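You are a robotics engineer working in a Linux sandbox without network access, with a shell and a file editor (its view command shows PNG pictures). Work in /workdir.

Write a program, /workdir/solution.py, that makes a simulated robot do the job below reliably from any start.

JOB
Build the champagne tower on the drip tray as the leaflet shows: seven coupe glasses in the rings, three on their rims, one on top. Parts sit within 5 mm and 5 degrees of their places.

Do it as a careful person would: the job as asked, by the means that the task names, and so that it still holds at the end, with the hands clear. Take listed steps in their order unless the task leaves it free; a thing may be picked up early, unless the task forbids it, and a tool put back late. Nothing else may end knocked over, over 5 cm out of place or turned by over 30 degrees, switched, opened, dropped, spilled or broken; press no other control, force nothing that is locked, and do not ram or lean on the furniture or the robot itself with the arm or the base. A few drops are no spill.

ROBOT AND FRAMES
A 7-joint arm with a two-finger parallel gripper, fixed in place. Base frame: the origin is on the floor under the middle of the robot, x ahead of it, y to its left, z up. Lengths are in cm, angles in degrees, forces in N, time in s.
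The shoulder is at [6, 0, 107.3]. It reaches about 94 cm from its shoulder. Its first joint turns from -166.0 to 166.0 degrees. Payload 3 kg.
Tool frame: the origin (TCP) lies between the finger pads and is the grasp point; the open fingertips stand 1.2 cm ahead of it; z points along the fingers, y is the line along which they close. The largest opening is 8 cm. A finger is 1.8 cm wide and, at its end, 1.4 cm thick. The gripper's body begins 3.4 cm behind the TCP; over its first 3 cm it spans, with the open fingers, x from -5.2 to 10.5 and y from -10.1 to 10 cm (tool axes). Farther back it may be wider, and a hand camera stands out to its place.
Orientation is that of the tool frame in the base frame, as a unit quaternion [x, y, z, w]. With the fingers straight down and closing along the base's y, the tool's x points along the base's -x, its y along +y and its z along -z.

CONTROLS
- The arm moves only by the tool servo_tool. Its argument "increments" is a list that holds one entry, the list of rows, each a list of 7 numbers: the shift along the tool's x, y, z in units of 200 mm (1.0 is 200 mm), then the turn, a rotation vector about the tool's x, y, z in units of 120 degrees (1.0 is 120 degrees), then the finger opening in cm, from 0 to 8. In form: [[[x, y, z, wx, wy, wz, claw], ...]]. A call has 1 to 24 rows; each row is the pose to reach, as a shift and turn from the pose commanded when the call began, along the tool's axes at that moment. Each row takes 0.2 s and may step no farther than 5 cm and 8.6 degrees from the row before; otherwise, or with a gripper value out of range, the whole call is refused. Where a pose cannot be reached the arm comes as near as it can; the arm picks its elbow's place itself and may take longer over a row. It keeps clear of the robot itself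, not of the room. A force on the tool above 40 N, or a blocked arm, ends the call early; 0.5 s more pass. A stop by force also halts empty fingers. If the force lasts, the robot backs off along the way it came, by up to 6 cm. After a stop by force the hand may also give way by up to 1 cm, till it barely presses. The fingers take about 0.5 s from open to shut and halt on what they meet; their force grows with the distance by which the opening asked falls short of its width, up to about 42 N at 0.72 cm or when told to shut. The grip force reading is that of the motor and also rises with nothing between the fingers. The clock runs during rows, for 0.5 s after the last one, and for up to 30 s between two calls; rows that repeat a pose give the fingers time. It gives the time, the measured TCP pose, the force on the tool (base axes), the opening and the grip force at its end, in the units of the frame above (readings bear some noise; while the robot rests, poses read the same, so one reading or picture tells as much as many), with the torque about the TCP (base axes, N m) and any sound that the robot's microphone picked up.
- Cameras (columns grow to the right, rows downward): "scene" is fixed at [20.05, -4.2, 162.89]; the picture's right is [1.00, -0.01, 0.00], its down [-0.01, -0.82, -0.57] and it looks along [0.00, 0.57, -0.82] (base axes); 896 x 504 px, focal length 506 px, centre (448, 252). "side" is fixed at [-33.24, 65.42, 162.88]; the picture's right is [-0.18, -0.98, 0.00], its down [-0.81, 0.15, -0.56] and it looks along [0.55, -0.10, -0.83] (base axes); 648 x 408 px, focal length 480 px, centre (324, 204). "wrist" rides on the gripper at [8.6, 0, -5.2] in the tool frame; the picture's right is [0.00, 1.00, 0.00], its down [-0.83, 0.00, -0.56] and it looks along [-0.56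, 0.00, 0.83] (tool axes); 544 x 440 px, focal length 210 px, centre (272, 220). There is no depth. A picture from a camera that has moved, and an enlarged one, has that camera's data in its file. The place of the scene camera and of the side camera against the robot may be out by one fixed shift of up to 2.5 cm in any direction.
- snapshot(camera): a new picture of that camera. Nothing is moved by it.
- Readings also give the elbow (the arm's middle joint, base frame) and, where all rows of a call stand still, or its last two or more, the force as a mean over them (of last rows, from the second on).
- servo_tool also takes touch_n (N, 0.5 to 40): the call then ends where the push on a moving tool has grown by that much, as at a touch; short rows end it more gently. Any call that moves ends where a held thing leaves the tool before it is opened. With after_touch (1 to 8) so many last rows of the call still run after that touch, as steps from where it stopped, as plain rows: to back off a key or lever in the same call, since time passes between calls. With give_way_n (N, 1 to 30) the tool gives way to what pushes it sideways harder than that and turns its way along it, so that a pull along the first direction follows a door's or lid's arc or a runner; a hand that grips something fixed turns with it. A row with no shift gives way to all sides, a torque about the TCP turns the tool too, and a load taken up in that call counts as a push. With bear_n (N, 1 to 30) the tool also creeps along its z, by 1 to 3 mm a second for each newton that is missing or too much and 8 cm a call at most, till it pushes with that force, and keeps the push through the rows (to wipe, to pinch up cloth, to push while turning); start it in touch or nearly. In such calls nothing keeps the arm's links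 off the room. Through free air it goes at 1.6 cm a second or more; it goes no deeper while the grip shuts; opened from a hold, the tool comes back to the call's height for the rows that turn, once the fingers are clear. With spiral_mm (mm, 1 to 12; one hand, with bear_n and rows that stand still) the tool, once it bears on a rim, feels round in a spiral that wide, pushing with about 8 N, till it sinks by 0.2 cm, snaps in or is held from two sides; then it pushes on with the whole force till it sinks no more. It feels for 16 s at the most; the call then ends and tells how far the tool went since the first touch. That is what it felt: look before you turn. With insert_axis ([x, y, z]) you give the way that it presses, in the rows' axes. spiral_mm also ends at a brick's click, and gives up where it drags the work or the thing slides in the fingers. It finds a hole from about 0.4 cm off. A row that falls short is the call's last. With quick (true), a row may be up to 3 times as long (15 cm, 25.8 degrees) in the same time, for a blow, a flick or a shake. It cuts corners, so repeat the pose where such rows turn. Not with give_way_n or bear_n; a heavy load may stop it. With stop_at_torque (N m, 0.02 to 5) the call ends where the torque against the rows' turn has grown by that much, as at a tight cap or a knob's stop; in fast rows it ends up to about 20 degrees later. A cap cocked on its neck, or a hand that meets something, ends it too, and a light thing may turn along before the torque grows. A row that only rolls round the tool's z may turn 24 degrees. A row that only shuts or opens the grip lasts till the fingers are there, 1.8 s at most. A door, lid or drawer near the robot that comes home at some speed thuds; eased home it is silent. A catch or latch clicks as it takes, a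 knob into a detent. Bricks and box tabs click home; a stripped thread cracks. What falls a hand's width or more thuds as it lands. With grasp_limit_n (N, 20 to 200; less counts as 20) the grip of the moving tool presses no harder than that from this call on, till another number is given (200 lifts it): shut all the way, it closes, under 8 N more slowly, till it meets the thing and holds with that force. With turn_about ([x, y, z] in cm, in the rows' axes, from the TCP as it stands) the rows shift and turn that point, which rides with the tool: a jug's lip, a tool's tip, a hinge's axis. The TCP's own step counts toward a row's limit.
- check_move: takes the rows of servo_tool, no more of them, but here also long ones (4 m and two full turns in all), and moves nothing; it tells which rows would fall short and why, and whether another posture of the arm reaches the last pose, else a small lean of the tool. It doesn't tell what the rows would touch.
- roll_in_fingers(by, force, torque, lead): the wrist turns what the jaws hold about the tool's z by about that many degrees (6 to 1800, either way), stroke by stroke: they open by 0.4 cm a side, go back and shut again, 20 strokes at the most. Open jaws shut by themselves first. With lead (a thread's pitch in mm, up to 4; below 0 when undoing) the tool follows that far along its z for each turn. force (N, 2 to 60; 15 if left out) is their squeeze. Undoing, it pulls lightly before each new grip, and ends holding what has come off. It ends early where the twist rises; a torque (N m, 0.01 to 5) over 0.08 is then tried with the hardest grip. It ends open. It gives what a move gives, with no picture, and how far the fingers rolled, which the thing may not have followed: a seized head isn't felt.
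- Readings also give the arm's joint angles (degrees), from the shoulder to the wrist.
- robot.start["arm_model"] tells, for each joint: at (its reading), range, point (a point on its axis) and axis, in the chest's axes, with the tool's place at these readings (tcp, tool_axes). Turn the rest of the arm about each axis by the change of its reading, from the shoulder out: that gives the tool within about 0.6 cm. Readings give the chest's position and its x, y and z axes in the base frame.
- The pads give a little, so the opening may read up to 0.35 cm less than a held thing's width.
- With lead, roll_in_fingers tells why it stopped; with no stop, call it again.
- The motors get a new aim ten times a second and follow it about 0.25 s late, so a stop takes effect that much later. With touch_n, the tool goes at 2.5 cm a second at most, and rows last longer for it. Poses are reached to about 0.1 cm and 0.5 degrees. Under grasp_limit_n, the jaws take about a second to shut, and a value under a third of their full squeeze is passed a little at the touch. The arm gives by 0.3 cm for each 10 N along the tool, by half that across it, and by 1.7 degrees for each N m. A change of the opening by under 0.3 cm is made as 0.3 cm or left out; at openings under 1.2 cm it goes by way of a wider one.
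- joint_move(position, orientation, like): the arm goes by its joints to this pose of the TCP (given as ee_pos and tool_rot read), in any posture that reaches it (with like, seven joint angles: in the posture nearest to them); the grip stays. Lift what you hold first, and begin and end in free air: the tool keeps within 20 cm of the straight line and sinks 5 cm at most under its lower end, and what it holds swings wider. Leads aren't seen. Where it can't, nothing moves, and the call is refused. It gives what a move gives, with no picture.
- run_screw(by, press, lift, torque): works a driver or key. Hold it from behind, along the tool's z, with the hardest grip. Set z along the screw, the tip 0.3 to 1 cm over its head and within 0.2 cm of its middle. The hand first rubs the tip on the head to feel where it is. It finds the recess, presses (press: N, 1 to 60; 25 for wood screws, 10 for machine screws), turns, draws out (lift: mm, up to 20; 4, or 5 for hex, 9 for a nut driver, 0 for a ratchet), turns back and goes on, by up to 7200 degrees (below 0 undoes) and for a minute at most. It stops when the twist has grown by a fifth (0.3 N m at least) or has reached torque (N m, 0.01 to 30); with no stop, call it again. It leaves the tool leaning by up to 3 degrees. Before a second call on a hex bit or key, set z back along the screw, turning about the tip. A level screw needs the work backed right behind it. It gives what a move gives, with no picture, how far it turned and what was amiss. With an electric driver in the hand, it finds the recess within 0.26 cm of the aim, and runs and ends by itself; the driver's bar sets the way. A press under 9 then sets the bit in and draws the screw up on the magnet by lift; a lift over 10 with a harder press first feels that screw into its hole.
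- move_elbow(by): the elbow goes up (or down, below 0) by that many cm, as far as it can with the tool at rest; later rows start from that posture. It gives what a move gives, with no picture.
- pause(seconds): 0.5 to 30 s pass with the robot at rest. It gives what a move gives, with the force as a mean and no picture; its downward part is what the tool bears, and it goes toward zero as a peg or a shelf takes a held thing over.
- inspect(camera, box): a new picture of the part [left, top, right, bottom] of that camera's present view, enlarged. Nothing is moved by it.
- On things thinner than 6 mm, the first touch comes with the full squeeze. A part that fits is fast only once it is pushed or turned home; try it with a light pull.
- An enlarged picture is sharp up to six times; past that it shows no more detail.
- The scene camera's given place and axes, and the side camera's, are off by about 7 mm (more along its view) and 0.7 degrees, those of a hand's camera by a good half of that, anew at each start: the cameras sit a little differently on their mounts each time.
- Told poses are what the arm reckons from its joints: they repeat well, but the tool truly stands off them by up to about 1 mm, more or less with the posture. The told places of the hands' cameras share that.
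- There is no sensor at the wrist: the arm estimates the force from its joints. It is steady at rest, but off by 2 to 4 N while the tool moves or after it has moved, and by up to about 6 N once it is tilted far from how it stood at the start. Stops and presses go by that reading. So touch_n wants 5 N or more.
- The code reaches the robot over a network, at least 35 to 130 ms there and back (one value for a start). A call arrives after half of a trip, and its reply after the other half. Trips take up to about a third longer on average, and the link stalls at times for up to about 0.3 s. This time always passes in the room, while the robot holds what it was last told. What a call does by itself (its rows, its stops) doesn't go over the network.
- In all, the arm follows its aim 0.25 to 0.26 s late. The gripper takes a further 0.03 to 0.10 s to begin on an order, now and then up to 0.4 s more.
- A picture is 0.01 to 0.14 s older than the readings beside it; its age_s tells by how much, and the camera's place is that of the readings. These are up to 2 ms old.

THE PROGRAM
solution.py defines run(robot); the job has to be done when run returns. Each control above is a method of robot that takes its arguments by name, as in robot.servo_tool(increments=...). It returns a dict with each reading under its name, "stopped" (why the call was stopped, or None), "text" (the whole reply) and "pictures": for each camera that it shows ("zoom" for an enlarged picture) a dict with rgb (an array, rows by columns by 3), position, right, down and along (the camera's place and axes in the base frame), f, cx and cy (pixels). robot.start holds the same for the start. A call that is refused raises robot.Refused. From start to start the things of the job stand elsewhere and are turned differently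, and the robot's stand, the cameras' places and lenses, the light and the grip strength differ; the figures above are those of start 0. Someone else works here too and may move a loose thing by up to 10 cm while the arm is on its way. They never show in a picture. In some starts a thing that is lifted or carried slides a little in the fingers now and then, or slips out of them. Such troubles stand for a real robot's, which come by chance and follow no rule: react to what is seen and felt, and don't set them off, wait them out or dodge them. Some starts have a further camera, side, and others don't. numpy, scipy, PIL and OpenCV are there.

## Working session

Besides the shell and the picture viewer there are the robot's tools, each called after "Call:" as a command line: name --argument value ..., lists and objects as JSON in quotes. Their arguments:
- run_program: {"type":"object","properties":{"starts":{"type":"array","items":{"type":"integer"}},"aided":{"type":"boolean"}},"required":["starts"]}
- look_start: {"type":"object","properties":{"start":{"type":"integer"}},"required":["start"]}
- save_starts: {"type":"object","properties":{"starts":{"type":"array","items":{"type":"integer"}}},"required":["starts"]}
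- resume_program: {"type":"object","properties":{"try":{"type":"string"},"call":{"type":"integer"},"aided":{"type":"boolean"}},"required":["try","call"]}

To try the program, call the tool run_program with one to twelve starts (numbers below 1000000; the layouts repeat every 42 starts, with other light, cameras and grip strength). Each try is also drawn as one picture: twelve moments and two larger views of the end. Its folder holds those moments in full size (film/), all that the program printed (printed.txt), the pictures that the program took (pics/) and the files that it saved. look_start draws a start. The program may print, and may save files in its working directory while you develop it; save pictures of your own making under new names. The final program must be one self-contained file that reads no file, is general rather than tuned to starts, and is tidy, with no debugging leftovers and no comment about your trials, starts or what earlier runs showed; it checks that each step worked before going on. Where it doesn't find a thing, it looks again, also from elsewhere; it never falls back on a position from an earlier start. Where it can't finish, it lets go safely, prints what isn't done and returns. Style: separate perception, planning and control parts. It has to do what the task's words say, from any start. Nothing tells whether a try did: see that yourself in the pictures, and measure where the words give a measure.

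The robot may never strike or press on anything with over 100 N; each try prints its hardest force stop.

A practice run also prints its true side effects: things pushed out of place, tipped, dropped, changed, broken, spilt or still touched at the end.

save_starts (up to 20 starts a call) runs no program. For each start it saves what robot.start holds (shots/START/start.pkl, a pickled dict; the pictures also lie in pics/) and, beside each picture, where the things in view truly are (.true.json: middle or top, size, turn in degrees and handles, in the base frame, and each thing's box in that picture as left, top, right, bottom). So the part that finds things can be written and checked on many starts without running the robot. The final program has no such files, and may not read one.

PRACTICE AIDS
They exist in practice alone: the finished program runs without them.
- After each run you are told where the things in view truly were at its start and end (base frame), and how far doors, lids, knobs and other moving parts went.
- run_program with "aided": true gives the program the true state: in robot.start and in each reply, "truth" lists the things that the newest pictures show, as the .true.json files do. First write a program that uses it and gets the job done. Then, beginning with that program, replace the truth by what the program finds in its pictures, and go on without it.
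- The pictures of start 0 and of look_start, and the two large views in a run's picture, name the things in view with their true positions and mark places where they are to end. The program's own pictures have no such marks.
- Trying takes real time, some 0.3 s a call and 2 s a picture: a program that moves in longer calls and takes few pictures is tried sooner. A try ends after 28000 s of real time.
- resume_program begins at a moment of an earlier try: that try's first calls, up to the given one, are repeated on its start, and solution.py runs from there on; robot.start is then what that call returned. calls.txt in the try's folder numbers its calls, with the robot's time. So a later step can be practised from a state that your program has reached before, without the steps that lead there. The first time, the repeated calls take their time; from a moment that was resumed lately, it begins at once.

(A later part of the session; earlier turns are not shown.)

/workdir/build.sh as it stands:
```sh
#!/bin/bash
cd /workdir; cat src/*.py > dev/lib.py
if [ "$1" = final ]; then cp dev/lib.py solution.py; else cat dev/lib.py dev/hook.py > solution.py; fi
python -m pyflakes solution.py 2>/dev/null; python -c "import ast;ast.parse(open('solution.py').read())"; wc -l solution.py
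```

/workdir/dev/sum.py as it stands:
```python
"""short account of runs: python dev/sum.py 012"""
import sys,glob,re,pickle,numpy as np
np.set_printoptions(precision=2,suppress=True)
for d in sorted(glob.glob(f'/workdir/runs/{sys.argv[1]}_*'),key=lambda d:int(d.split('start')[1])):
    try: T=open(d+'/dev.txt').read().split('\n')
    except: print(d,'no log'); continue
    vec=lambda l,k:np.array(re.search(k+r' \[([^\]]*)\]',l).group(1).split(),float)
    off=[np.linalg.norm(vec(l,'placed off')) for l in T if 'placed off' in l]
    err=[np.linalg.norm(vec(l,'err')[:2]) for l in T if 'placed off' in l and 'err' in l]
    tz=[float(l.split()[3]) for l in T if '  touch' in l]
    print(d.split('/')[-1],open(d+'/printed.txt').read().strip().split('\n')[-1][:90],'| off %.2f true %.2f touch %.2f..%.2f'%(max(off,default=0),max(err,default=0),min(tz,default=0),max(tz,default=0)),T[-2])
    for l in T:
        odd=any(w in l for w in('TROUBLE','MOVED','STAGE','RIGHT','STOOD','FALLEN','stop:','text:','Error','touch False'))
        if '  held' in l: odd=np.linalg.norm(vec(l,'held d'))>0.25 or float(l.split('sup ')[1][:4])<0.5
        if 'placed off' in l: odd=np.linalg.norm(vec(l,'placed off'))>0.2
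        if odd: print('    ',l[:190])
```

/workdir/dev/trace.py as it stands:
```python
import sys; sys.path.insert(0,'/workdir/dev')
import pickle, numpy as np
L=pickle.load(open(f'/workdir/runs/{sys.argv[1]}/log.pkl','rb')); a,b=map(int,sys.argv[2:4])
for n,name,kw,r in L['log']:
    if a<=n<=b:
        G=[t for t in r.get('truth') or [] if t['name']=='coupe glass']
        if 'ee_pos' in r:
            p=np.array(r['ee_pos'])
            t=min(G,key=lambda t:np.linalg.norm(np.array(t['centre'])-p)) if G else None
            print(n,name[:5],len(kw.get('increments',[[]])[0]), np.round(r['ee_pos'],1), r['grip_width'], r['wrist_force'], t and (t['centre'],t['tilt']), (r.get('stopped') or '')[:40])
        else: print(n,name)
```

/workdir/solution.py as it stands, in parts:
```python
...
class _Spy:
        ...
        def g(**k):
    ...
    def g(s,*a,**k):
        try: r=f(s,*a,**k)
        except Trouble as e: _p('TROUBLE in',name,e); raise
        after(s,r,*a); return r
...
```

Call:
run_program --starts '[47,55]' --aided true

```text
start 47: the program ran to its end; ended at 921 s after 574 calls; force stops 0; side effects: none; picture: runs/036_start47/film.png
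truly, at the start (base frame, cm): drip tray middle [39.6, 41.7, 74.9], turned -45.0 degrees; coupe glass middle [18.9, 50.4, 78.4], turned -46.0 degrees; coupe glass middle [52.6, 28.1, 78.4], turned -46.0 degrees; coupe glass middle [8.1, 46.4, 78.4], turned 70.0 degrees; coupe glass middle [44.5, 22.3, 78.4], turned -46.0 degrees; coupe glass middle [33.6, 61.3, 78.4], turned -51.0 degrees; coupe glass middle [58.8, 36.2, 78.4], turned -45.0 degrees; coupe glass middle [26.7, 26.7, 78.4], turned -145.0 degrees; coupe glass middle [50.2, 10.1, 78.4], turned -70.0 degrees; coupe glass middle [18.0, 73.9, 78.4], turned -12.0 degrees; coupe glass middle [71.3, 43.4, 78.4], turned -100.0 degrees; coupe glass middle [18.2, 35.9, 78.4], turned -45.0 degrees; tower leaflet middle [52.6, 66.9, 87.3], turned -50.0 degrees; truffle pack middle [10.6, 64.3, 74.9], turned 41.0 degrees; round balloon middle [64.2, 13.5, 85.2], turned -43.0 degrees
truly, at the end (base frame, cm): drip tray middle [39.6, 41.7, 74.9], turned -45.0 degrees; coupe glass middle [34.3, 47.1, 78.9], turned -61.0 degrees; coupe glass middle [38.5, 46.0, 87.7], turned -21.0 degrees; coupe glass middle [43.8, 40.5, 87.7], turned 36.0 degrees; coupe glass middle [41.6, 49.0, 78.9], turned -21.0 degrees; coupe glass middle [46.9, 43.7, 78.9], turned -70.0 degrees; coupe glass middle [36.4, 38.5, 87.7], turned -26.0 degrees; coupe glass middle [39.6, 41.6, 96.5], turned -120.0 degrees; coupe glass middle [32.2, 39.7, 78.9], turned -24.0 degrees; coupe glass middle [39.7, 41.7, 78.9], turned -42.0 degrees; coupe glass middle [45.1, 36.4, 78.9], turned -35.0 degrees; coupe glass middle [37.6, 34.4, 78.9], turned -70.0 degrees
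truly, parts that move: pink favor box inner wall turns from 90 (shut) to 0 (open) degrees: -0 at the start, -0 to -0 on the way, -0 at the end; pink favor box right front ear turns from 90 (shut) to 0 (open) degrees: -0 at the start, -0 to -0 on the way, -0 at the end; pink favor box front wall turns from 90 (shut) to 0 (open) degrees: -0 at the start, -0 to -0 on the way, -0 at the end; pink favor box wall top turns from 90 (shut) to 0 (open) degrees: -0 at the start, -0 to -0 on the way, -0 at the end; pink favor box left front ear turns from 90 (shut) to 0 (open) degrees: -0 at the start, -0 to -0 on the way, -0 at the end
Looking round again: the glass is not where it was put.
The tower stands.

start 55: the program ran to its end; ended at 1049 s after 618 calls; force stops 0; side effects: none; picture: runs/036_start55/film.png
truly, at the start (base frame, cm): drip tray middle [32.5, 48.8, 74.9], turned -45.0 degrees; coupe glass middle [15.3, 64.2, 78.4], turned -52.0 degrees; coupe glass middle [46.9, 29.1, 78.4], turned -161.0 degrees; coupe glass middle [12.7, 53.0, 78.4], turned -45.0 degrees; coupe glass middle [23.1, 31.0, 78.4], turned 87.0 degrees; coupe glass middle [26.0, 68.5, 78.4], turned -56.0 degrees; coupe glass middle [50.2, 40.6, 78.4], turned -47.0 degrees; coupe glass middle [-2.5, 59.4, 78.4], turned -9.0 degrees; coupe glass middle [36.0, 23.3, 78.4], turned -49.0 degrees; coupe glass middle [18.3, 81.0, 78.4], turned -142.0 degrees; coupe glass middle [59.6, 33.3, 78.4], turned -20.0 degrees; coupe glass middle [13.4, 42.2, 78.4], turned -52.0 degrees; round balloon middle [57.2, 20.6, 85.2], turned -43.0 degrees
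truly, at the end (base frame, cm): drip tray middle [32.5, 48.8, 74.9], turned -45.0 degrees; coupe glass middle [36.8, 47.5, 87.7], turned -77.0 degrees; coupe glass middle [32.6, 48.7, 96.5], turned -136.0 degrees; coupe glass middle [34.5, 56.1, 78.9], turned -65.0 degrees; coupe glass middle [27.2, 54.1, 78.9], turned 97.0 degrees; coupe glass middle [31.4, 53.0, 87.7], turned -76.0 degrees; coupe glass middle [29.4, 45.6, 87.7], turned -117.0 degrees; coupe glass middle [30.5, 41.3, 78.9], turned -49.0 degrees; coupe glass middle [25.1, 46.8, 78.9], turned -18.0 degrees; coupe glass middle [32.5, 48.7, 78.9], turned -162.0 degrees; coupe glass middle [37.9, 43.3, 78.9], turned 69.0 degrees; coupe glass middle [39.8, 50.7, 78.9], turned -78.0 degrees; tower leaflet middle [55.9, 62.7, 87.3], turned -43.0 degrees
truly, parts that move: pink favor box inner wall turns from 90 (shut) to 0 (open) degrees: -0 at the start, -0 to -0 on the way, -0 at the end; pink favor box wall top turns from 90 (shut) to 0 (open) degrees: -0 at the start, -0 to -0 on the way, -0 at the end; pink favor box right front ear turns from 90 (shut) to 0 (open) degrees: -0 at the start, -0 to -0 on the way, -0 at the end; pink favor box front wall turns from 90 (shut) to 0 (open) degrees: -0 at the start, -0 to -0 on the way, -0 at the end; pink favor box left front ear turns from 90 (shut) to 0 (open) degrees: -0 at the start, -0 to -0 on the way, -0 at the end
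The tower stands.
```

```bash
cd /workdir; python dev/sum.py 036 | cut -c1-200; ls runs | tail -3
```

```text
036_start47 The tower stands. | off 0.18 true 0.16 touch -0.14..-0.02 [574] real 852 s
     [192] FALLEN rough [25.22 32.91 77.35] err [-0.08  0.11  0.05] tilt 85 -> tilt 85.2 err [ 0.03 -0.03  0.01] tilt 85 sup 62/100 62/100 62/100 62/100 62/100 62/100 16/93 33/100 34/100 62/100 2
     [192] PLAN 2 RIGHT up roll 4 Grip(side=0, lean=-58, depth=0.8, flex=28.0) [26.42 28.52 76.94] r35 -> [18.22 35.91 74.06] psi [219. 219.] ease [0.38 0.34]
     [240] TROUBLE in set_down the glass is not where it was put
     [319] FALLEN rough [19.62 36.11 77.77] err [ 0.62 -0.09  0.47] tilt 85 -> tilt 85.5 err [ 0.06  0.05 -0.01] tilt 85 sup 74/100 74/100 77/100 75/100 74/100 77/100 74/100 69/100 21/97 75/100 7
     [319] PLAN 2 RIGHT up roll 4 Grip(side=0, lean=50, depth=0.8, flex=28.0) [17.6  40.38 76.94] r42 -> [26.72 26.71 74.06] psi [222. 257.] ease [0.09 1.  ]
     [361]   STOOD [ 0.05 -0.14  0.  ] tilt 0 err [-0.03 -0.03  0.06] tilt 0
     [444]   see MOVED
036_start55 The tower stands. | off 0.13 true 0.17 touch -0.15..-0.03 [618] real 957 s
     [193] FALLEN rough [36.57 29.56 77.42] err [0.17 0.06 0.12] tilt 85 -> tilt 85.4 err [ 0.03 -0.06  0.12] tilt 85 sup 73/100 73/100 73/100 72/100 73/100 73/100 16/93 40/100 37/97 43/100 26/10
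     [193] PLAN 2 RIGHT lay roll 4 FootGrip(side=1, lean=0, depth=0.8, flex=-90.0) [36.12 25.06 77.07] r39 -> [35.92 27.6  77.04] psi [137. 318.] ease [0.81 0.63]
     [237] FALLEN rough [35.99 23.22 77.42] err [-1.41 -0.18  0.12] tilt 85 -> tilt 84.8 err [ 0.07 -0.06  0.03] tilt 85 sup 58/100 24/0 66/100 44/97 27/0 63/100 22/3 31/0 21/83 43/0 23/0 66/100
     [237]   STOOD [ 1.31  0.11 -0.11] tilt 85 err [ 0.07 -0.06  0.03] tilt 85
     [237] PLAN 2 RIGHT up roll 2 Grip(side=0, lean=-45, depth=0.8, flex=28.0) [37.23 27.71 76.93] r42 -> [35.99 23.22 74.13] psi [ 62. 248.] ease [0.38 0.83]
     [288]   STOOD [0.11 0.07 0.  ] tilt 0 err [ 0.   -0.11  0.13] tilt 0
     [497] FALLEN rough [19.77 65.96 77.42] err [-0.23  0.06  0.12] tilt 85 -> tilt 85.1 err [ 0.1  -0.05  0.01] tilt 85 sup 61/100 59/100 61/100 61/100 60/100 61/100 54/100 49/100 53/100 49/100 
     [497] PLAN 8 RIGHT up roll 2 Grip(side=0, lean=-35, depth=0.8, flex=28.0) [23.97 67.91 76.94] r70 -> [15.3  64.25 74.13] psi [309. 293.] ease [0.28 1.  ]
     [538]   STOOD [-0.08  0.03  0.  ] tilt 0 err [ 0.01 -0.02  0.13] tilt 0
035_start55
036_start47
036_start55
```

```bash
cd /workdir; python dev/trace.py 036_start47 196 228
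```

```text
196 servo 8 [23.8 36.8 99.6] 8.0 [0.9, -0.5, 2.6] ([25.3, 32.8, 77.3], 85) 
197 servo 8 [23.8 36.8 91.3] 8.0 [1.8, -0.4, 1.0] ([25.3, 32.8, 77.3], 85) 
198 servo 8 [23.9 36.8 82.9] 8.0 [1.8, -0.6, 1.6] ([25.3, 32.8, 77.3], 85) 
199 move_ 0 [23.9 36.8 82.9] 8.0 [1.8, -0.7, 1.7] ([25.3, 32.8, 77.3], 85) 
200 snapshot
201 servo 2 [23.9 36.8 82.9] 8.0 [1.8, -0.7, 1.7] ([25.3, 32.8, 77.3], 85) 
202 servo 12 [24.3 36.9 78.4] 8.0 [0.2, -1.2, 0.8] ([25.3, 32.8, 77.3], 85) 
203 servo 3 [24.3 36.9 78.4] 7.15 [0.2, -1.2, 0.8] ([25.3, 32.8, 77.2], 85) 
204 servo 7 [24.2 36.8 85.3] 7.15 [0.7, -0.4, -0.7] ([25.4, 34.1, 81.4], 45) 
205 move_ 0 [24.2 36.8 85.3] 7.15 [0.6, -0.3, -0.7] ([25.4, 34.1, 81.4], 45) 
206 servo 7 [24.3 37.  92.1] 7.15 [2.5, -0.5, -0.8] ([25.5, 34.3, 88.2], 44) 
207 servo 7 [24.2 36.9 99. ] 7.15 [1.3, 0.5, -1.5] ([25.4, 34.2, 95.0], 44) 
208 servo 7 [ 24.2  36.9 105.8] 7.15 [1.4, 0.8, 0.5] ([25.4, 34.3, 101.9], 43) 
209 move_ 0 [ 24.2  36.9 105.8] 7.15 [1.4, 0.7, 0.5] ([25.4, 34.3, 101.8], 43) 
210 servo 9 [ 23.   36.7 105.8] 7.15 [0.1, -1.6, -0.1] ([23.9, 35.3, 101.1], 26) 
211 move_ 0 [ 23.   36.7 105.8] 7.15 [0.6, -0.4, -0.5] ([23.9, 35.3, 101.1], 26) 
212 servo 9 [ 21.8  36.3 105.8] 7.15 [-1.7, -1.3, -0.1] ([22.3, 36.4, 100.9], 10) 
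213 servo 9 [ 20.7  36.  105.8] 7.15 [-1.3, 0.5, 0.6] ([20.6, 37.4, 101.1], 10) 
214 move_ 0 [ 20.7  36.  105.8] 7.15 [-1.3, 0.6, 0.6] ([20.6, 37.4, 101.1], 10) 
215 servo 9 [ 19.6  35.7 105.8] 7.15 [-2.7, -1.4, 0.2] ([19.0, 38.3, 101.7], 26) 
216 move_ 0 [ 19.6  35.6 105.8] 7.15 [-1.6, -1.5, 2.4] ([19.0, 38.2, 101.7], 26) 
217 servo 9 [ 18.4  35.2 105.8] 7.15 [-3.6, -1.6, 2.1] ([17.4, 38.8, 102.6], 42) 
218 move_ 0 [ 18.5  35.2 105.8] 7.15 [-2.5, -1.2, 1.3] ([17.4, 38.7, 102.6], 42) 
219 servo 7 [18.4 35.2 98.8] 7.15 [-3.2, -0.5, 2.8] ([17.4, 38.8, 95.6], 41) 
220 move_ 0 [18.4 35.2 98.8] 7.15 [-3.1, -0.5, 2.7] ([17.4, 38.8, 95.6], 41) 
221 servo 7 [18.6 35.2 91.8] 7.15 [-3.3, -1.7, 2.2] ([17.5, 38.7, 88.5], 41) 
222 servo 7 [18.5 35.2 84.8] 7.15 [-3.9, -1.2, 1.9] ([17.5, 38.7, 81.5], 40) 
223 servo 24 [18.5 35.2 82.5] 7.15 [-2.7, 0.1, 2.4] ([17.5, 38.7, 79.2], 40) stopped in row 22: the force on the tool
224 servo 3 [18.5 35.2 82.5] 8.0 [-2.8, 0.4, 2.3] ([19.0, 36.2, 77.3], 85) 
225 servo 6 [18.5 35.2 87. ] 8.0 [-4.0, -1.6, 3.3] ([19.0, 36.2, 77.3], 85) 
226 servo 6 [18.5 35.3 92.8] 8.0 [-2.6, -1.9, 1.6] ([19.0, 36.2, 77.3], 85) 
227 servo 6 [18.5 35.3 98.5] 8.0 [-3.0, -1.0, 1.5] ([19.0, 36.2, 77.3], 85) 
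228 servo 7 [ 18.6  35.3 112.1] 8.0 [-3.2, -1.9, 1.4] ([19.0, 36.2, 77.3], 85) 
```

```bash
cd /workdir; cp -r src dev/src_036; ./build.sh final; python - <<'E'
import ast,re
from collections import Counter
s=open('solution.py').read(); t=ast.parse(s)
words=Counter(re.findall(r'[A-Za-z_]\w*',s))
names=[]
for n in ast.walk(t):
    if isinstance(n,(ast.FunctionDef,ast.ClassDef)): names.append(n.name)
    if isinstance(n,ast.Name) and isinstance(n.ctx,ast.Store): names.append(n.id)
    if isinstance(n,ast.alias): names.append(n.asname or n.name)
print('once:',sorted({n for n in names if words[n]<2}))
for f in ast.walk(t):
    if isinstance(f,ast.FunctionDef):
        st={n.id for n in ast.walk(f) if isinstance(n,ast.Name) and isinstance(n.ctx,ast.Store)}|{a.arg for a in f.args.args}
        ld={n.id for n in ast.walk(f) if isinstance(n,ast.Name) and isinstance(n.ctx,ast.Load)}
        u=st-ld-{'_','self'}
        if u: print(f.name,u)
print('long',[i for i,l in enumerate(s.split('\n'),1) if len(l)>120]); print('blank3',[s[:m.start()].count('\n') for m in re.finditer('\n\n\n\n',s)])
print(re.findall(r'open\(|truth|pickle|import os',s))
for m in re.finditer(r'\n(\n?)(\n?)(class |def |# ---)',s):
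    if not(m.group(1) and m.group(2)): 
        ln=s[:m.end()].count('\n')+1; prev=s.split('\n')[ln-2]
        if not prev.startswith(('@','#')): print('spacing',ln)
E
```

```text
1745 solution.py
once: []
long []
blank3 []
[]
spacing 184
spacing 710
spacing 714
spacing 1204
spacing 1208
```

```bash
cd /workdir; sed -n '176,186p;704,716p;770,780p;820,832p;1198,1210p' solution.py | cat -A | cut -c1-110
```

```text
    return [np.array([*(glass.foot + height * glass.axis)[:2], tray.centre[2]])$
            for glass in fallen for height in (1.5, GLASS_HEIGHT - 2.0)]$
$
$
# ---------------------------------------------------------------------------------------------$
# Perception$
# ---------------------------------------------------------------------------------------------$
$
class View:$
    """A picture with its camera. The mount is the camera's shift and turn from its told pose."""$
$
    if moved and fit_standing(view, foot, 0.6)[1] < 0.35:$
        feet = without(feet, foot)$
    for seen in moved:$
        feet = without(feet, seen) + [seen]$
    return feet$
$
# ---------------------------------------------------------------------------------------------$
# Planning: poses and ways$
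# ---------------------------------------------------------------------------------------------$
$
def pointing_down(yaw):$
    """Axes of the tool with the fingers straight down and the camera's side at this heading."""$
    return np.column_stack([unit(yaw), unit(yaw - 90.0), -UP])$
    def sample(self, start, goal, shift, angle):$
        count = max(1, int(np.ceil(self.steps(start, goal, shift, angle))))$
        return self.between(start, goal, np.arange(1, count + 1) / count)$
$
$
class Kinematics:$
    """The arm's joints for many poses at once."""$
$
    SPARE = np.array([4.0, 6.0, 6.0, 3.5, 10.0, 8.0, 12.0])     # kept from the joints' ends$
    LEAST_BEND = 35.0$
$
            joints[:, moving] += step / np.maximum(1.0, np.abs(step).max(1, keepdims=True) / 25)$
        inside = np.all((joints > self.low) & (joints < self.high), 1)$
        return joints, inside & (np.linalg.norm(miss, axis=1) < 0.2)$
$
$
# ---------------------------------------------------------------------------------------------$
# Planning: grips, clearances and transfers$
# ---------------------------------------------------------------------------------------------$
$
@dataclass(frozen=True)$
class Grip:$
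    """A hold from above: across the bowl (side 0), or with the bowl's wall between the fingers.$
$
                or self.best_transfer(blocking, direct, feet))$
$
    def is_awkward(self, glass):$
        """Whether the upright hand is ill at ease at this glass, whichever way it turns."""$
        return self.costs(glass, [], GRIPS[:1]).min() > 0.45$
$
# ---------------------------------------------------------------------------------------------$
# Control$
# ---------------------------------------------------------------------------------------------$
$
class Arm:$
    """Moves the tool through poses and keeps track of the pose that is commanded."""$
$
```

```bash
cd /workdir; echo >> src/1_perception.py; echo >> src/3b_plan.py; ./build.sh final; sed -n '706,713p' solution.py; tail -14 solution.py; md5sum solution.py; cat > dev/judge.py <<'E'
"""python dev/judge.py '<tray x,y>' reads 'x y z' triples on stdin: not used for control"""
import sys,re,numpy as np
def judge(text):
    m=re.search(r'drip tray middle \[([^\]]*)\], turned (-?[\d.]+)',text); c=np.array(m[1].split(','),float); yaw=float(m[2])
    G=np.array([g.split(',') for g in re.findall(r'coupe glass middle \[([^\]]*)\]',text)],float)
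    u=lambda a:np.array([np.cos(np.radians(a)),np.sin(np.radians(a)),0]); z=np.array([0,0,1.])
    best=[]
    for k in (0,60):
        S=[c+4*z]+[c+4*z+7.6*u(yaw+60*i) for i in range(6)]+[c+12.8*z+7.6/3**.5*u(yaw+30+k+120*i) for i in range(3)]+[c+21.6*z]
        best.append(np.array([np.linalg.norm(G-s,axis=1).min() for s in S]))
    return len(G),min(best,key=max).round(2)
if __name__=='__main__':
    for f in sys.argv[1:]: print(f,judge(open(f).read()))
E
ls runs/036_start55
```

```text
1747 solution.py
    for seen in moved:
        feet = without(feet, seen) + [seen]
    return feet


# ---------------------------------------------------------------------------------------------
# Planning: poses and ways
# ---------------------------------------------------------------------------------------------
                surveyed = False
        self.arm.rise_to(self.tray.centre[2] + Surveyor.LOWEST + 6.0)


def run(robot):
    builder = Builder(robot)
    try:
        builder.build()
    except (Trouble, robot.Refused) as trouble:
        with suppress(Trouble, robot.Refused):
            builder.let_go()
        print(f"Not done: {trouble}; {len(builder.built)} of {Builder.GLASSES} glasses stand in the tower.")
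    else:
        print("The tower stands.")
7b5b2a26002991b447c5e5afb7f94afb  solution.py
calls.txt
dev.txt
film
film.png
log.pkl
pics
printed.txt
solution.py
```

Call:
run_program --starts '[40,41,86,89]' --aided false

```text
start 40: the program ran to its end; ended at 522 s after 313 calls; force stops 0; side effects: none; picture: runs/037_start40/film.png
truly, at the start (base frame, cm): drip tray middle [39.6, 48.8, 74.9], turned -45.0 degrees; coupe glass middle [25.1, 61.2, 78.4], turned -55.0 degrees; coupe glass middle [53.5, 32.1, 78.4], turned -58.0 degrees; coupe glass middle [15.8, 42.0, 78.4], turned -69.0 degrees; coupe glass middle [44.5, 27.6, 78.4], turned 44.0 degrees; coupe glass middle [34.0, 67.8, 78.4], turned -45.0 degrees; coupe glass middle [61.2, 42.3, 78.4], turned -30.0 degrees; coupe glass middle [13.6, 57.0, 78.4], turned -118.0 degrees; coupe glass middle [50.3, 16.1, 78.4], turned -179.0 degrees; coupe glass middle [34.1, 83.1, 78.4], turned 155.0 degrees; coupe glass middle [76.9, 39.1, 78.4], turned -16.0 degrees; coupe glass middle [25.8, 34.1, 78.4], turned 33.0 degrees; round balloon middle [64.3, 20.6, 85.2], turned -43.0 degrees; star balloon middle [77.2, 24.9, 88.6], turned -50.0 degrees; heart balloon middle [64.6, 6.1, 84.5], turned -57.0 degrees
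truly, at the end (base frame, cm): drip tray middle [39.6, 48.8, 74.9], turned -45.0 degrees; coupe glass middle [46.9, 50.8, 78.9], turned -80.0 degrees; coupe glass middle [37.6, 41.5, 78.9], turned -37.0 degrees; coupe glass middle [43.8, 47.7, 87.7], turned -94.0 degrees; coupe glass middle [38.5, 53.0, 87.7], turned 69.0 degrees; coupe glass middle [45.0, 43.4, 78.9], turned -65.0 degrees; coupe glass middle [32.2, 46.8, 78.9], turned -10.0 degrees; coupe glass middle [34.3, 54.2, 78.9], turned -138.0 degrees; coupe glass middle [36.4, 45.6, 87.7], turned -143.0 degrees; coupe glass middle [41.5, 56.1, 78.9], turned 34.0 degrees; coupe glass middle [39.7, 48.8, 78.9], turned 9.0 degrees; coupe glass middle [39.6, 48.8, 96.5], turned 28.0 degrees
truly, parts that move: pink favor box inner wall turns from 90 (shut) to 0 (open) degrees: -0 at the start, -0 to -0 on the way, -0 at the end; pink favor box wall top turns from 90 (shut) to 0 (open) degrees: -0 at the start, -0 to -0 on the way, -0 at the end; pink favor box right front ear turns from 90 (shut) to 0 (open) degrees: -0 at the start, -0 to -0 on the way, -0 at the end; pink favor box front wall turns from 90 (shut) to 0 (open) degrees: -0 at the start, -0 to -0 on the way, -0 at the end; pink favor box left front ear turns from 90 (shut) to 0 (open) degrees: -0 at the start, -0 to -0 on the way, -0 at the end
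The tower stands.

start 41: the program ran to its end; ended at 690 s after 434 calls; force stops 0; side effects: none; picture: runs/037_start41/film.png
truly, at the start (base frame, cm): drip tray middle [46.7, 48.8, 74.9], turned -45.0 degrees; coupe glass middle [31.8, 62.8, 78.4], turned -45.0 degrees; coupe glass middle [62.0, 28.7, 78.4], turned -52.0 degrees; coupe glass middle [38.8, 27.9, 78.4], turned -19.0 degrees; coupe glass middle [47.9, 21.3, 78.4], turned 44.0 degrees; coupe glass middle [42.8, 70.7, 78.4], turned -49.0 degrees; coupe glass middle [65.9, 43.3, 78.4], turned -45.0 degrees; coupe glass middle [19.9, 60.3, 78.4], turned -40.0 degrees; coupe glass middle [59.6, 16.8, 78.4], turned 40.0 degrees; coupe glass middle [30.4, 77.2, 78.4], turned 55.0 degrees; coupe glass middle [74.1, 35.1, 78.4], turned 81.0 degrees; coupe glass middle [22.0, 47.3, 78.4], turned -147.0 degrees; round balloon middle [71.3, 20.6, 85.2], turned -43.0 degrees
truly, at the end (base frame, cm): drip tray middle [46.7, 48.8, 74.9], turned -45.0 degrees; coupe glass middle [50.9, 47.6, 87.7], turned -65.0 degrees; coupe glass middle [54.0, 50.7, 78.9], turned -87.0 degrees; coupe glass middle [39.3, 46.8, 78.9], turned -5.0 degrees; coupe glass middle [45.6, 53.0, 87.7], turned 69.0 degrees; coupe glass middle [46.7, 48.7, 78.9], turned -59.0 degrees; coupe glass middle [43.5, 45.5, 87.7], turned -26.0 degrees; coupe glass middle [41.3, 54.2, 78.9], turned -60.0 degrees; coupe glass middle [46.7, 48.7, 96.5], turned 136.0 degrees; coupe glass middle [44.7, 41.4, 78.9], turned 25.0 degrees; coupe glass middle [51.9, 43.3, 78.9], turned -29.0 degrees; coupe glass middle [48.7, 56.1, 78.9], turned -161.0 degrees
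truly, parts that move: pink favor box inner wall turns from 90 (shut) to 0 (open) degrees: -0 at the start, -0 to -0 on the way, -0 at the end; pink favor box right front ear turns from 90 (shut) to 0 (open) degrees: -0 at the start, -0 to -0 on the way, -0 at the end; pink favor box wall top turns from 90 (shut) to 0 (open) degrees: -0 at the start, -0 to -0 on the way, -0 at the end; pink favor box front wall turns from 90 (shut) to 0 (open) degrees: -0 at the start, -0 to -0 on the way, -0 at the end; pink favor box left front ear turns from 90 (shut) to 0 (open) degrees: -0 at the start, -0 to -0 on the way, -0 at the end
Looking round again: the glass does not sit down in its place.
The tower stands.

start 86: the program ran to its end; ended at 544 s after 320 calls; force stops 0; side effects: none; picture: runs/037_start86/film.png
truly, at the start (base frame, cm): drip tray middle [36.1, 38.2, 74.9], turned -45.0 degrees; coupe glass middle [19.5, 52.7, 78.4], turned -48.0 degrees; coupe glass middle [50.0, 23.2, 78.4], turned -70.0 degrees; coupe glass middle [15.0, 41.7, 78.4], turned -47.0 degrees; coupe glass middle [32.0, 16.5, 78.4], turned -60.0 degrees; coupe glass middle [27.9, 58.8, 78.4], turned -38.0 degrees; coupe glass middle [55.3, 32.7, 78.4], turned -45.0 degrees; coupe glass middle [4.0, 47.0, 78.4], turned 37.0 degrees; coupe glass middle [45.6, 11.5, 78.4], turned -145.0 degrees; coupe glass middle [19.3, 72.9, 78.4], turned 23.0 degrees; coupe glass middle [68.7, 30.4, 78.4], turned 163.0 degrees; coupe glass middle [23.8, 24.0, 78.4], turned 55.0 degrees; round balloon middle [60.7, 10.0, 85.2], turned -43.0 degrees; star balloon middle [73.7, 14.3, 88.6], turned -50.0 degrees; heart balloon middle [61.1, -4.5, 84.5], turned -57.0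 degrees; tower leaflet middle [51.4, 59.9, 87.3], turned -49.0 degrees
truly, at the end (base frame, cm): drip tray middle [36.1, 38.2, 74.9], turned -45.0 degrees; coupe glass middle [30.7, 43.5, 78.9], turned -62.0 degrees; coupe glass middle [40.4, 37.0, 87.7], turned -50.0 degrees; coupe glass middle [41.5, 32.9, 78.9], turned -82.0 degrees; coupe glass middle [34.1, 30.8, 78.9], turned -50.0 degrees; coupe glass middle [28.7, 36.2, 78.9], turned -49.0 degrees; coupe glass middle [32.9, 35.0, 87.7], turned -26.0 degrees; coupe glass middle [37.9, 45.6, 78.9], turned 2.0 degrees; coupe glass middle [43.4, 40.2, 78.9], turned -115.0 degrees; coupe glass middle [34.9, 42.4, 87.7], turned -2.0 degrees; coupe glass middle [36.2, 38.2, 96.5], turned -171.0 degrees; coupe glass middle [36.1, 38.2, 78.9], turned 55.0 degrees; tower leaflet middle [51.4, 59.9, 87.3], turned -49.0 degrees
truly, parts that move: pink favor box inner wall turns from 90 (shut) to 0 (open) degrees: -0 at the start, -0 to -0 on the way, -0 at the end; pink favor box right front ear turns from 90 (shut) to 0 (open) degrees: -0 at the start, -0 to -0 on the way, -0 at the end; pink favor box wall top turns from 90 (shut) to 0 (open) degrees: -0 at the start, -0 to -0 on the way, -0 at the end; pink favor box front wall turns from 90 (shut) to 0 (open) degrees: -0 at the start, -0 to -0 on the way, -0 at the end; pink favor box left front ear turns from 90 (shut) to 0 (open) degrees: -0 at the start, -0 to -0 on the way, -0 at the end
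The tower stands.

start 89: the program ran to its end; ended at 519 s after 314 calls; force stops 0; side effects: none; picture: runs/037_start89/film.png
truly, at the start (base frame, cm): drip tray middle [39.6, 41.7, 74.9], turned -45.0 degrees; coupe glass middle [18.9, 50.4, 78.4], turned -46.0 degrees; coupe glass middle [52.6, 28.1, 78.4], turned -46.0 degrees; coupe glass middle [8.1, 46.4, 78.4], turned 70.0 degrees; coupe glass middle [44.5, 22.3, 78.4], turned -46.0 degrees; coupe glass middle [33.6, 61.3, 78.4], turned -51.0 degrees; coupe glass middle [58.8, 36.2, 78.4], turned -45.0 degrees; coupe glass middle [26.7, 26.7, 78.4], turned -145.0 degrees; coupe glass middle [50.2, 10.1, 78.4], turned -70.0 degrees; coupe glass middle [18.0, 73.9, 78.4], turned -12.0 degrees; coupe glass middle [71.3, 43.4, 78.4], turned -100.0 degrees; coupe glass middle [18.2, 35.9, 78.4], turned -45.0 degrees; tower leaflet middle [52.6, 66.9, 87.3], turned -50.0 degrees; round balloon middle [64.2, 13.5, 85.2], turned -43.0 degrees; truffle pack middle [10.6, 64.3, 74.9], turned 41.0 degrees
truly, at the end (base frame, cm): drip tray middle [39.6, 41.7, 74.9], turned -45.0 degrees; coupe glass middle [34.3, 47.1, 78.9], turned -61.0 degrees; coupe glass middle [37.7, 34.3, 78.9], turned -31.0 degrees; coupe glass middle [32.2, 39.6, 78.9], turned 41.0 degrees; coupe glass middle [45.1, 36.4, 78.9], turned -31.0 degrees; coupe glass middle [46.9, 43.6, 78.9], turned -70.0 degrees; coupe glass middle [36.4, 38.5, 87.7], turned -25.0 degrees; coupe glass middle [43.8, 40.6, 87.7], turned -150.0 degrees; coupe glass middle [38.6, 45.9, 87.7], turned 15.0 degrees; coupe glass middle [39.7, 41.6, 78.9], turned -42.0 degrees; coupe glass middle [39.7, 41.6, 96.5], turned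 -85.0 degrees; coupe glass middle [41.6, 49.0, 78.9], turned -60.0 degrees
truly, parts that move: pink favor box inner wall turns from 90 (shut) to 0 (open) degrees: -0 at the start, -0 to -0 on the way, -0 at the end; pink favor box right front ear turns from 90 (shut) to 0 (open) degrees: -0 at the start, -0 to -0 on the way, -0 at the end; pink favor box wall top turns from 90 (shut) to 0 (open) degrees: -0 at the start, -0 to -0 on the way, -0 at the end; pink favor box front wall turns from 90 (shut) to 0 (open) degrees: -0 at the start, -0 to -0 on the way, -0 at the end; pink favor box left front ear turns from 90 (shut) to 0 (open) degrees: -0 at the start, -0 to -0 on the way, -0 at the end
The tower stands.
```

```bash
cd /workdir; ls runs/037_start41 runs/037_start41/pics | head -20; head -5 runs/037_start41/calls.txt | cut -c1-250; grep -n "touch" runs/037_start41/calls.txt | cut -c1-200 | head -60
```

```text
runs/037_start41:
calls.txt
film
film.png
pics
printed.txt
solution.py

runs/037_start41/pics:
000_scene.json
000_scene.png
000_side.json
000_side.png
000_wrist.json
000_wrist.png
001_scene.json
001_scene.png
004_wrist.json
004_wrist.png
007_wrist.json
1 0.1 s snapshot
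2 2.1 s servo_tool
3 4.7 s servo_tool
4 4.8 s snapshot
5 8.2 s servo_tool
```

View /workdir/runs/037_start41/film.png

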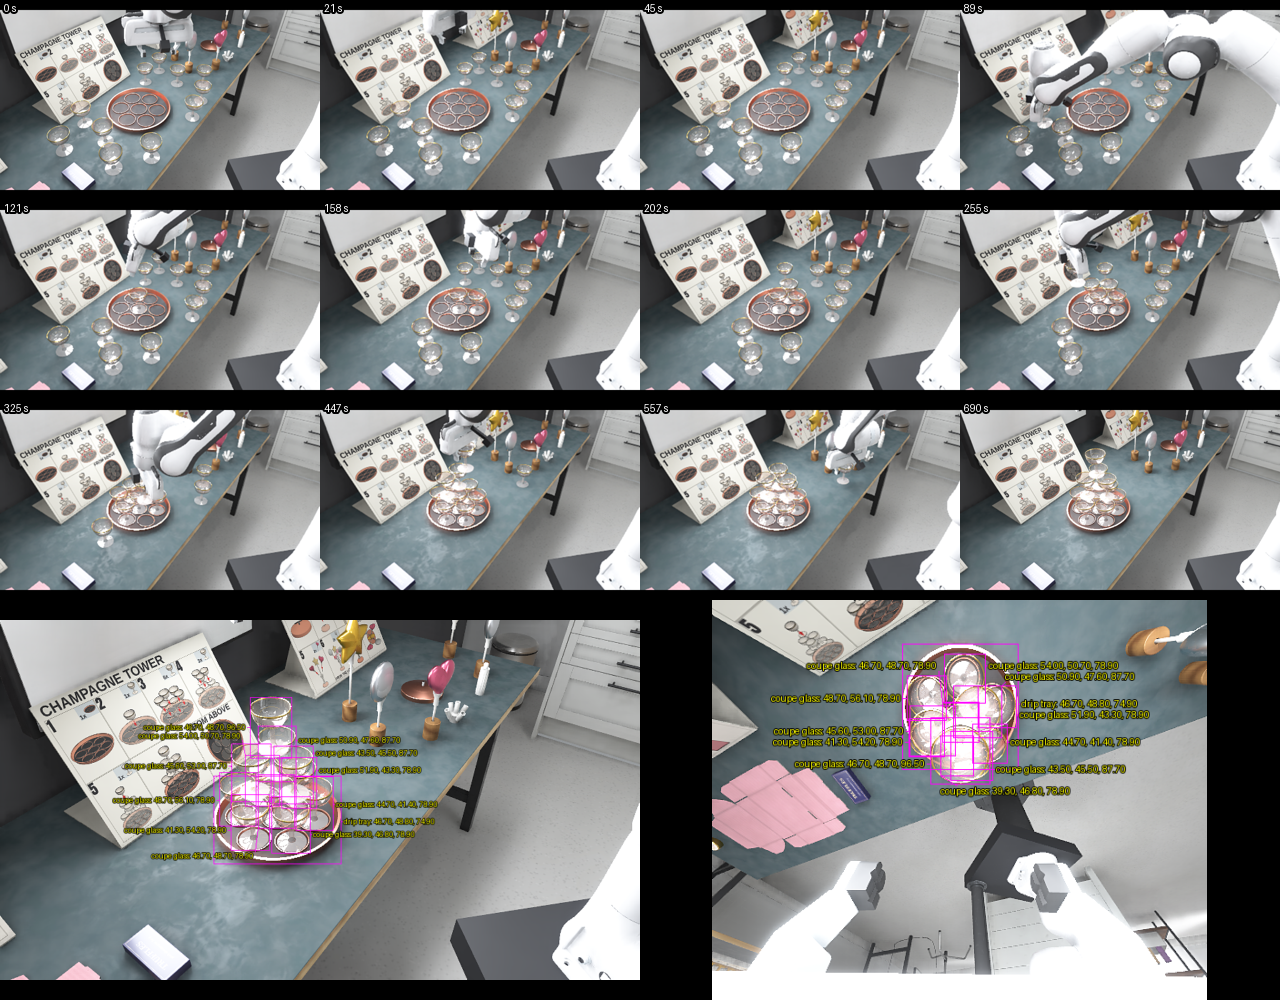

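```bash
cd /workdir; cp solution.py dev/final_037.py; ./build.sh
```

```text
1828 solution.py
```

Call:
run_program --starts '[41]' --aided true

```text
start 41: the program ran to its end; ended at 831 s after 539 calls; force stops 0; side effects: none; picture: runs/038_start41/film.png
truly, at the start (base frame, cm): drip tray middle [46.7, 48.8, 74.9], turned -45.0 degrees; coupe glass middle [31.8, 62.8, 78.4], turned -45.0 degrees; coupe glass middle [62.0, 28.7, 78.4], turned -52.0 degrees; coupe glass middle [38.8, 27.9, 78.4], turned -19.0 degrees; coupe glass middle [47.9, 21.3, 78.4], turned 44.0 degrees; coupe glass middle [42.8, 70.7, 78.4], turned -49.0 degrees; coupe glass middle [65.9, 43.3, 78.4], turned -45.0 degrees; coupe glass middle [19.9, 60.3, 78.4], turned -40.0 degrees; coupe glass middle [59.6, 16.8, 78.4], turned 40.0 degrees; coupe glass middle [30.4, 77.2, 78.4], turned 55.0 degrees; coupe glass middle [74.1, 35.1, 78.4], turned 81.0 degrees; coupe glass middle [22.0, 47.3, 78.4], turned -147.0 degrees; round balloon middle [71.3, 20.6, 85.2], turned -43.0 degrees
truly, at the end (base frame, cm): drip tray middle [46.7, 48.8, 74.9], turned -45.0 degrees; coupe glass middle [45.6, 53.0, 87.7], turned -60.0 degrees; coupe glass middle [54.0, 50.8, 78.9], turned -86.0 degrees; coupe glass middle [50.8, 47.5, 87.7], turned -15.0 degrees; coupe glass middle [41.3, 54.2, 78.9], turned 73.0 degrees; coupe glass middle [46.7, 48.7, 78.9], turned -59.0 degrees; coupe glass middle [43.6, 45.8, 87.7], turned -10.0 degrees; coupe glass middle [39.3, 46.8, 78.9], turned -49.0 degrees; coupe glass middle [46.7, 48.8, 96.5], turned 139.0 degrees; coupe glass middle [44.7, 41.4, 78.9], turned 26.0 degrees; coupe glass middle [52.0, 43.4, 78.9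], turned -29.0 degrees; coupe glass middle [48.7, 56.1, 78.9], turned -161.0 degrees
truly, parts that move: pink favor box inner wall turns from 90 (shut) to 0 (open) degrees: -0 at the start, -0 to -0 on the way, -0 at the end; pink favor box right front ear turns from 90 (shut) to 0 (open) degrees: -0 at the start, -0 to -0 on the way, -0 at the end; pink favor box wall top turns from 90 (shut) to 0 (open) degrees: -0 at the start, -0 to -0 on the way, -0 at the end; pink favor box front wall turns from 90 (shut) to 0 (open) degrees: -0 at the start, -0 to -0 on the way, -0 at the end; pink favor box left front ear turns from 90 (shut) to 0 (open) degrees: -0 at the start, -0 to -0 on the way, -0 at the end
Looking round again: the glass does not sit down in its place.
Looking round again: the glass does not sit down in its place.
The tower stands.
```

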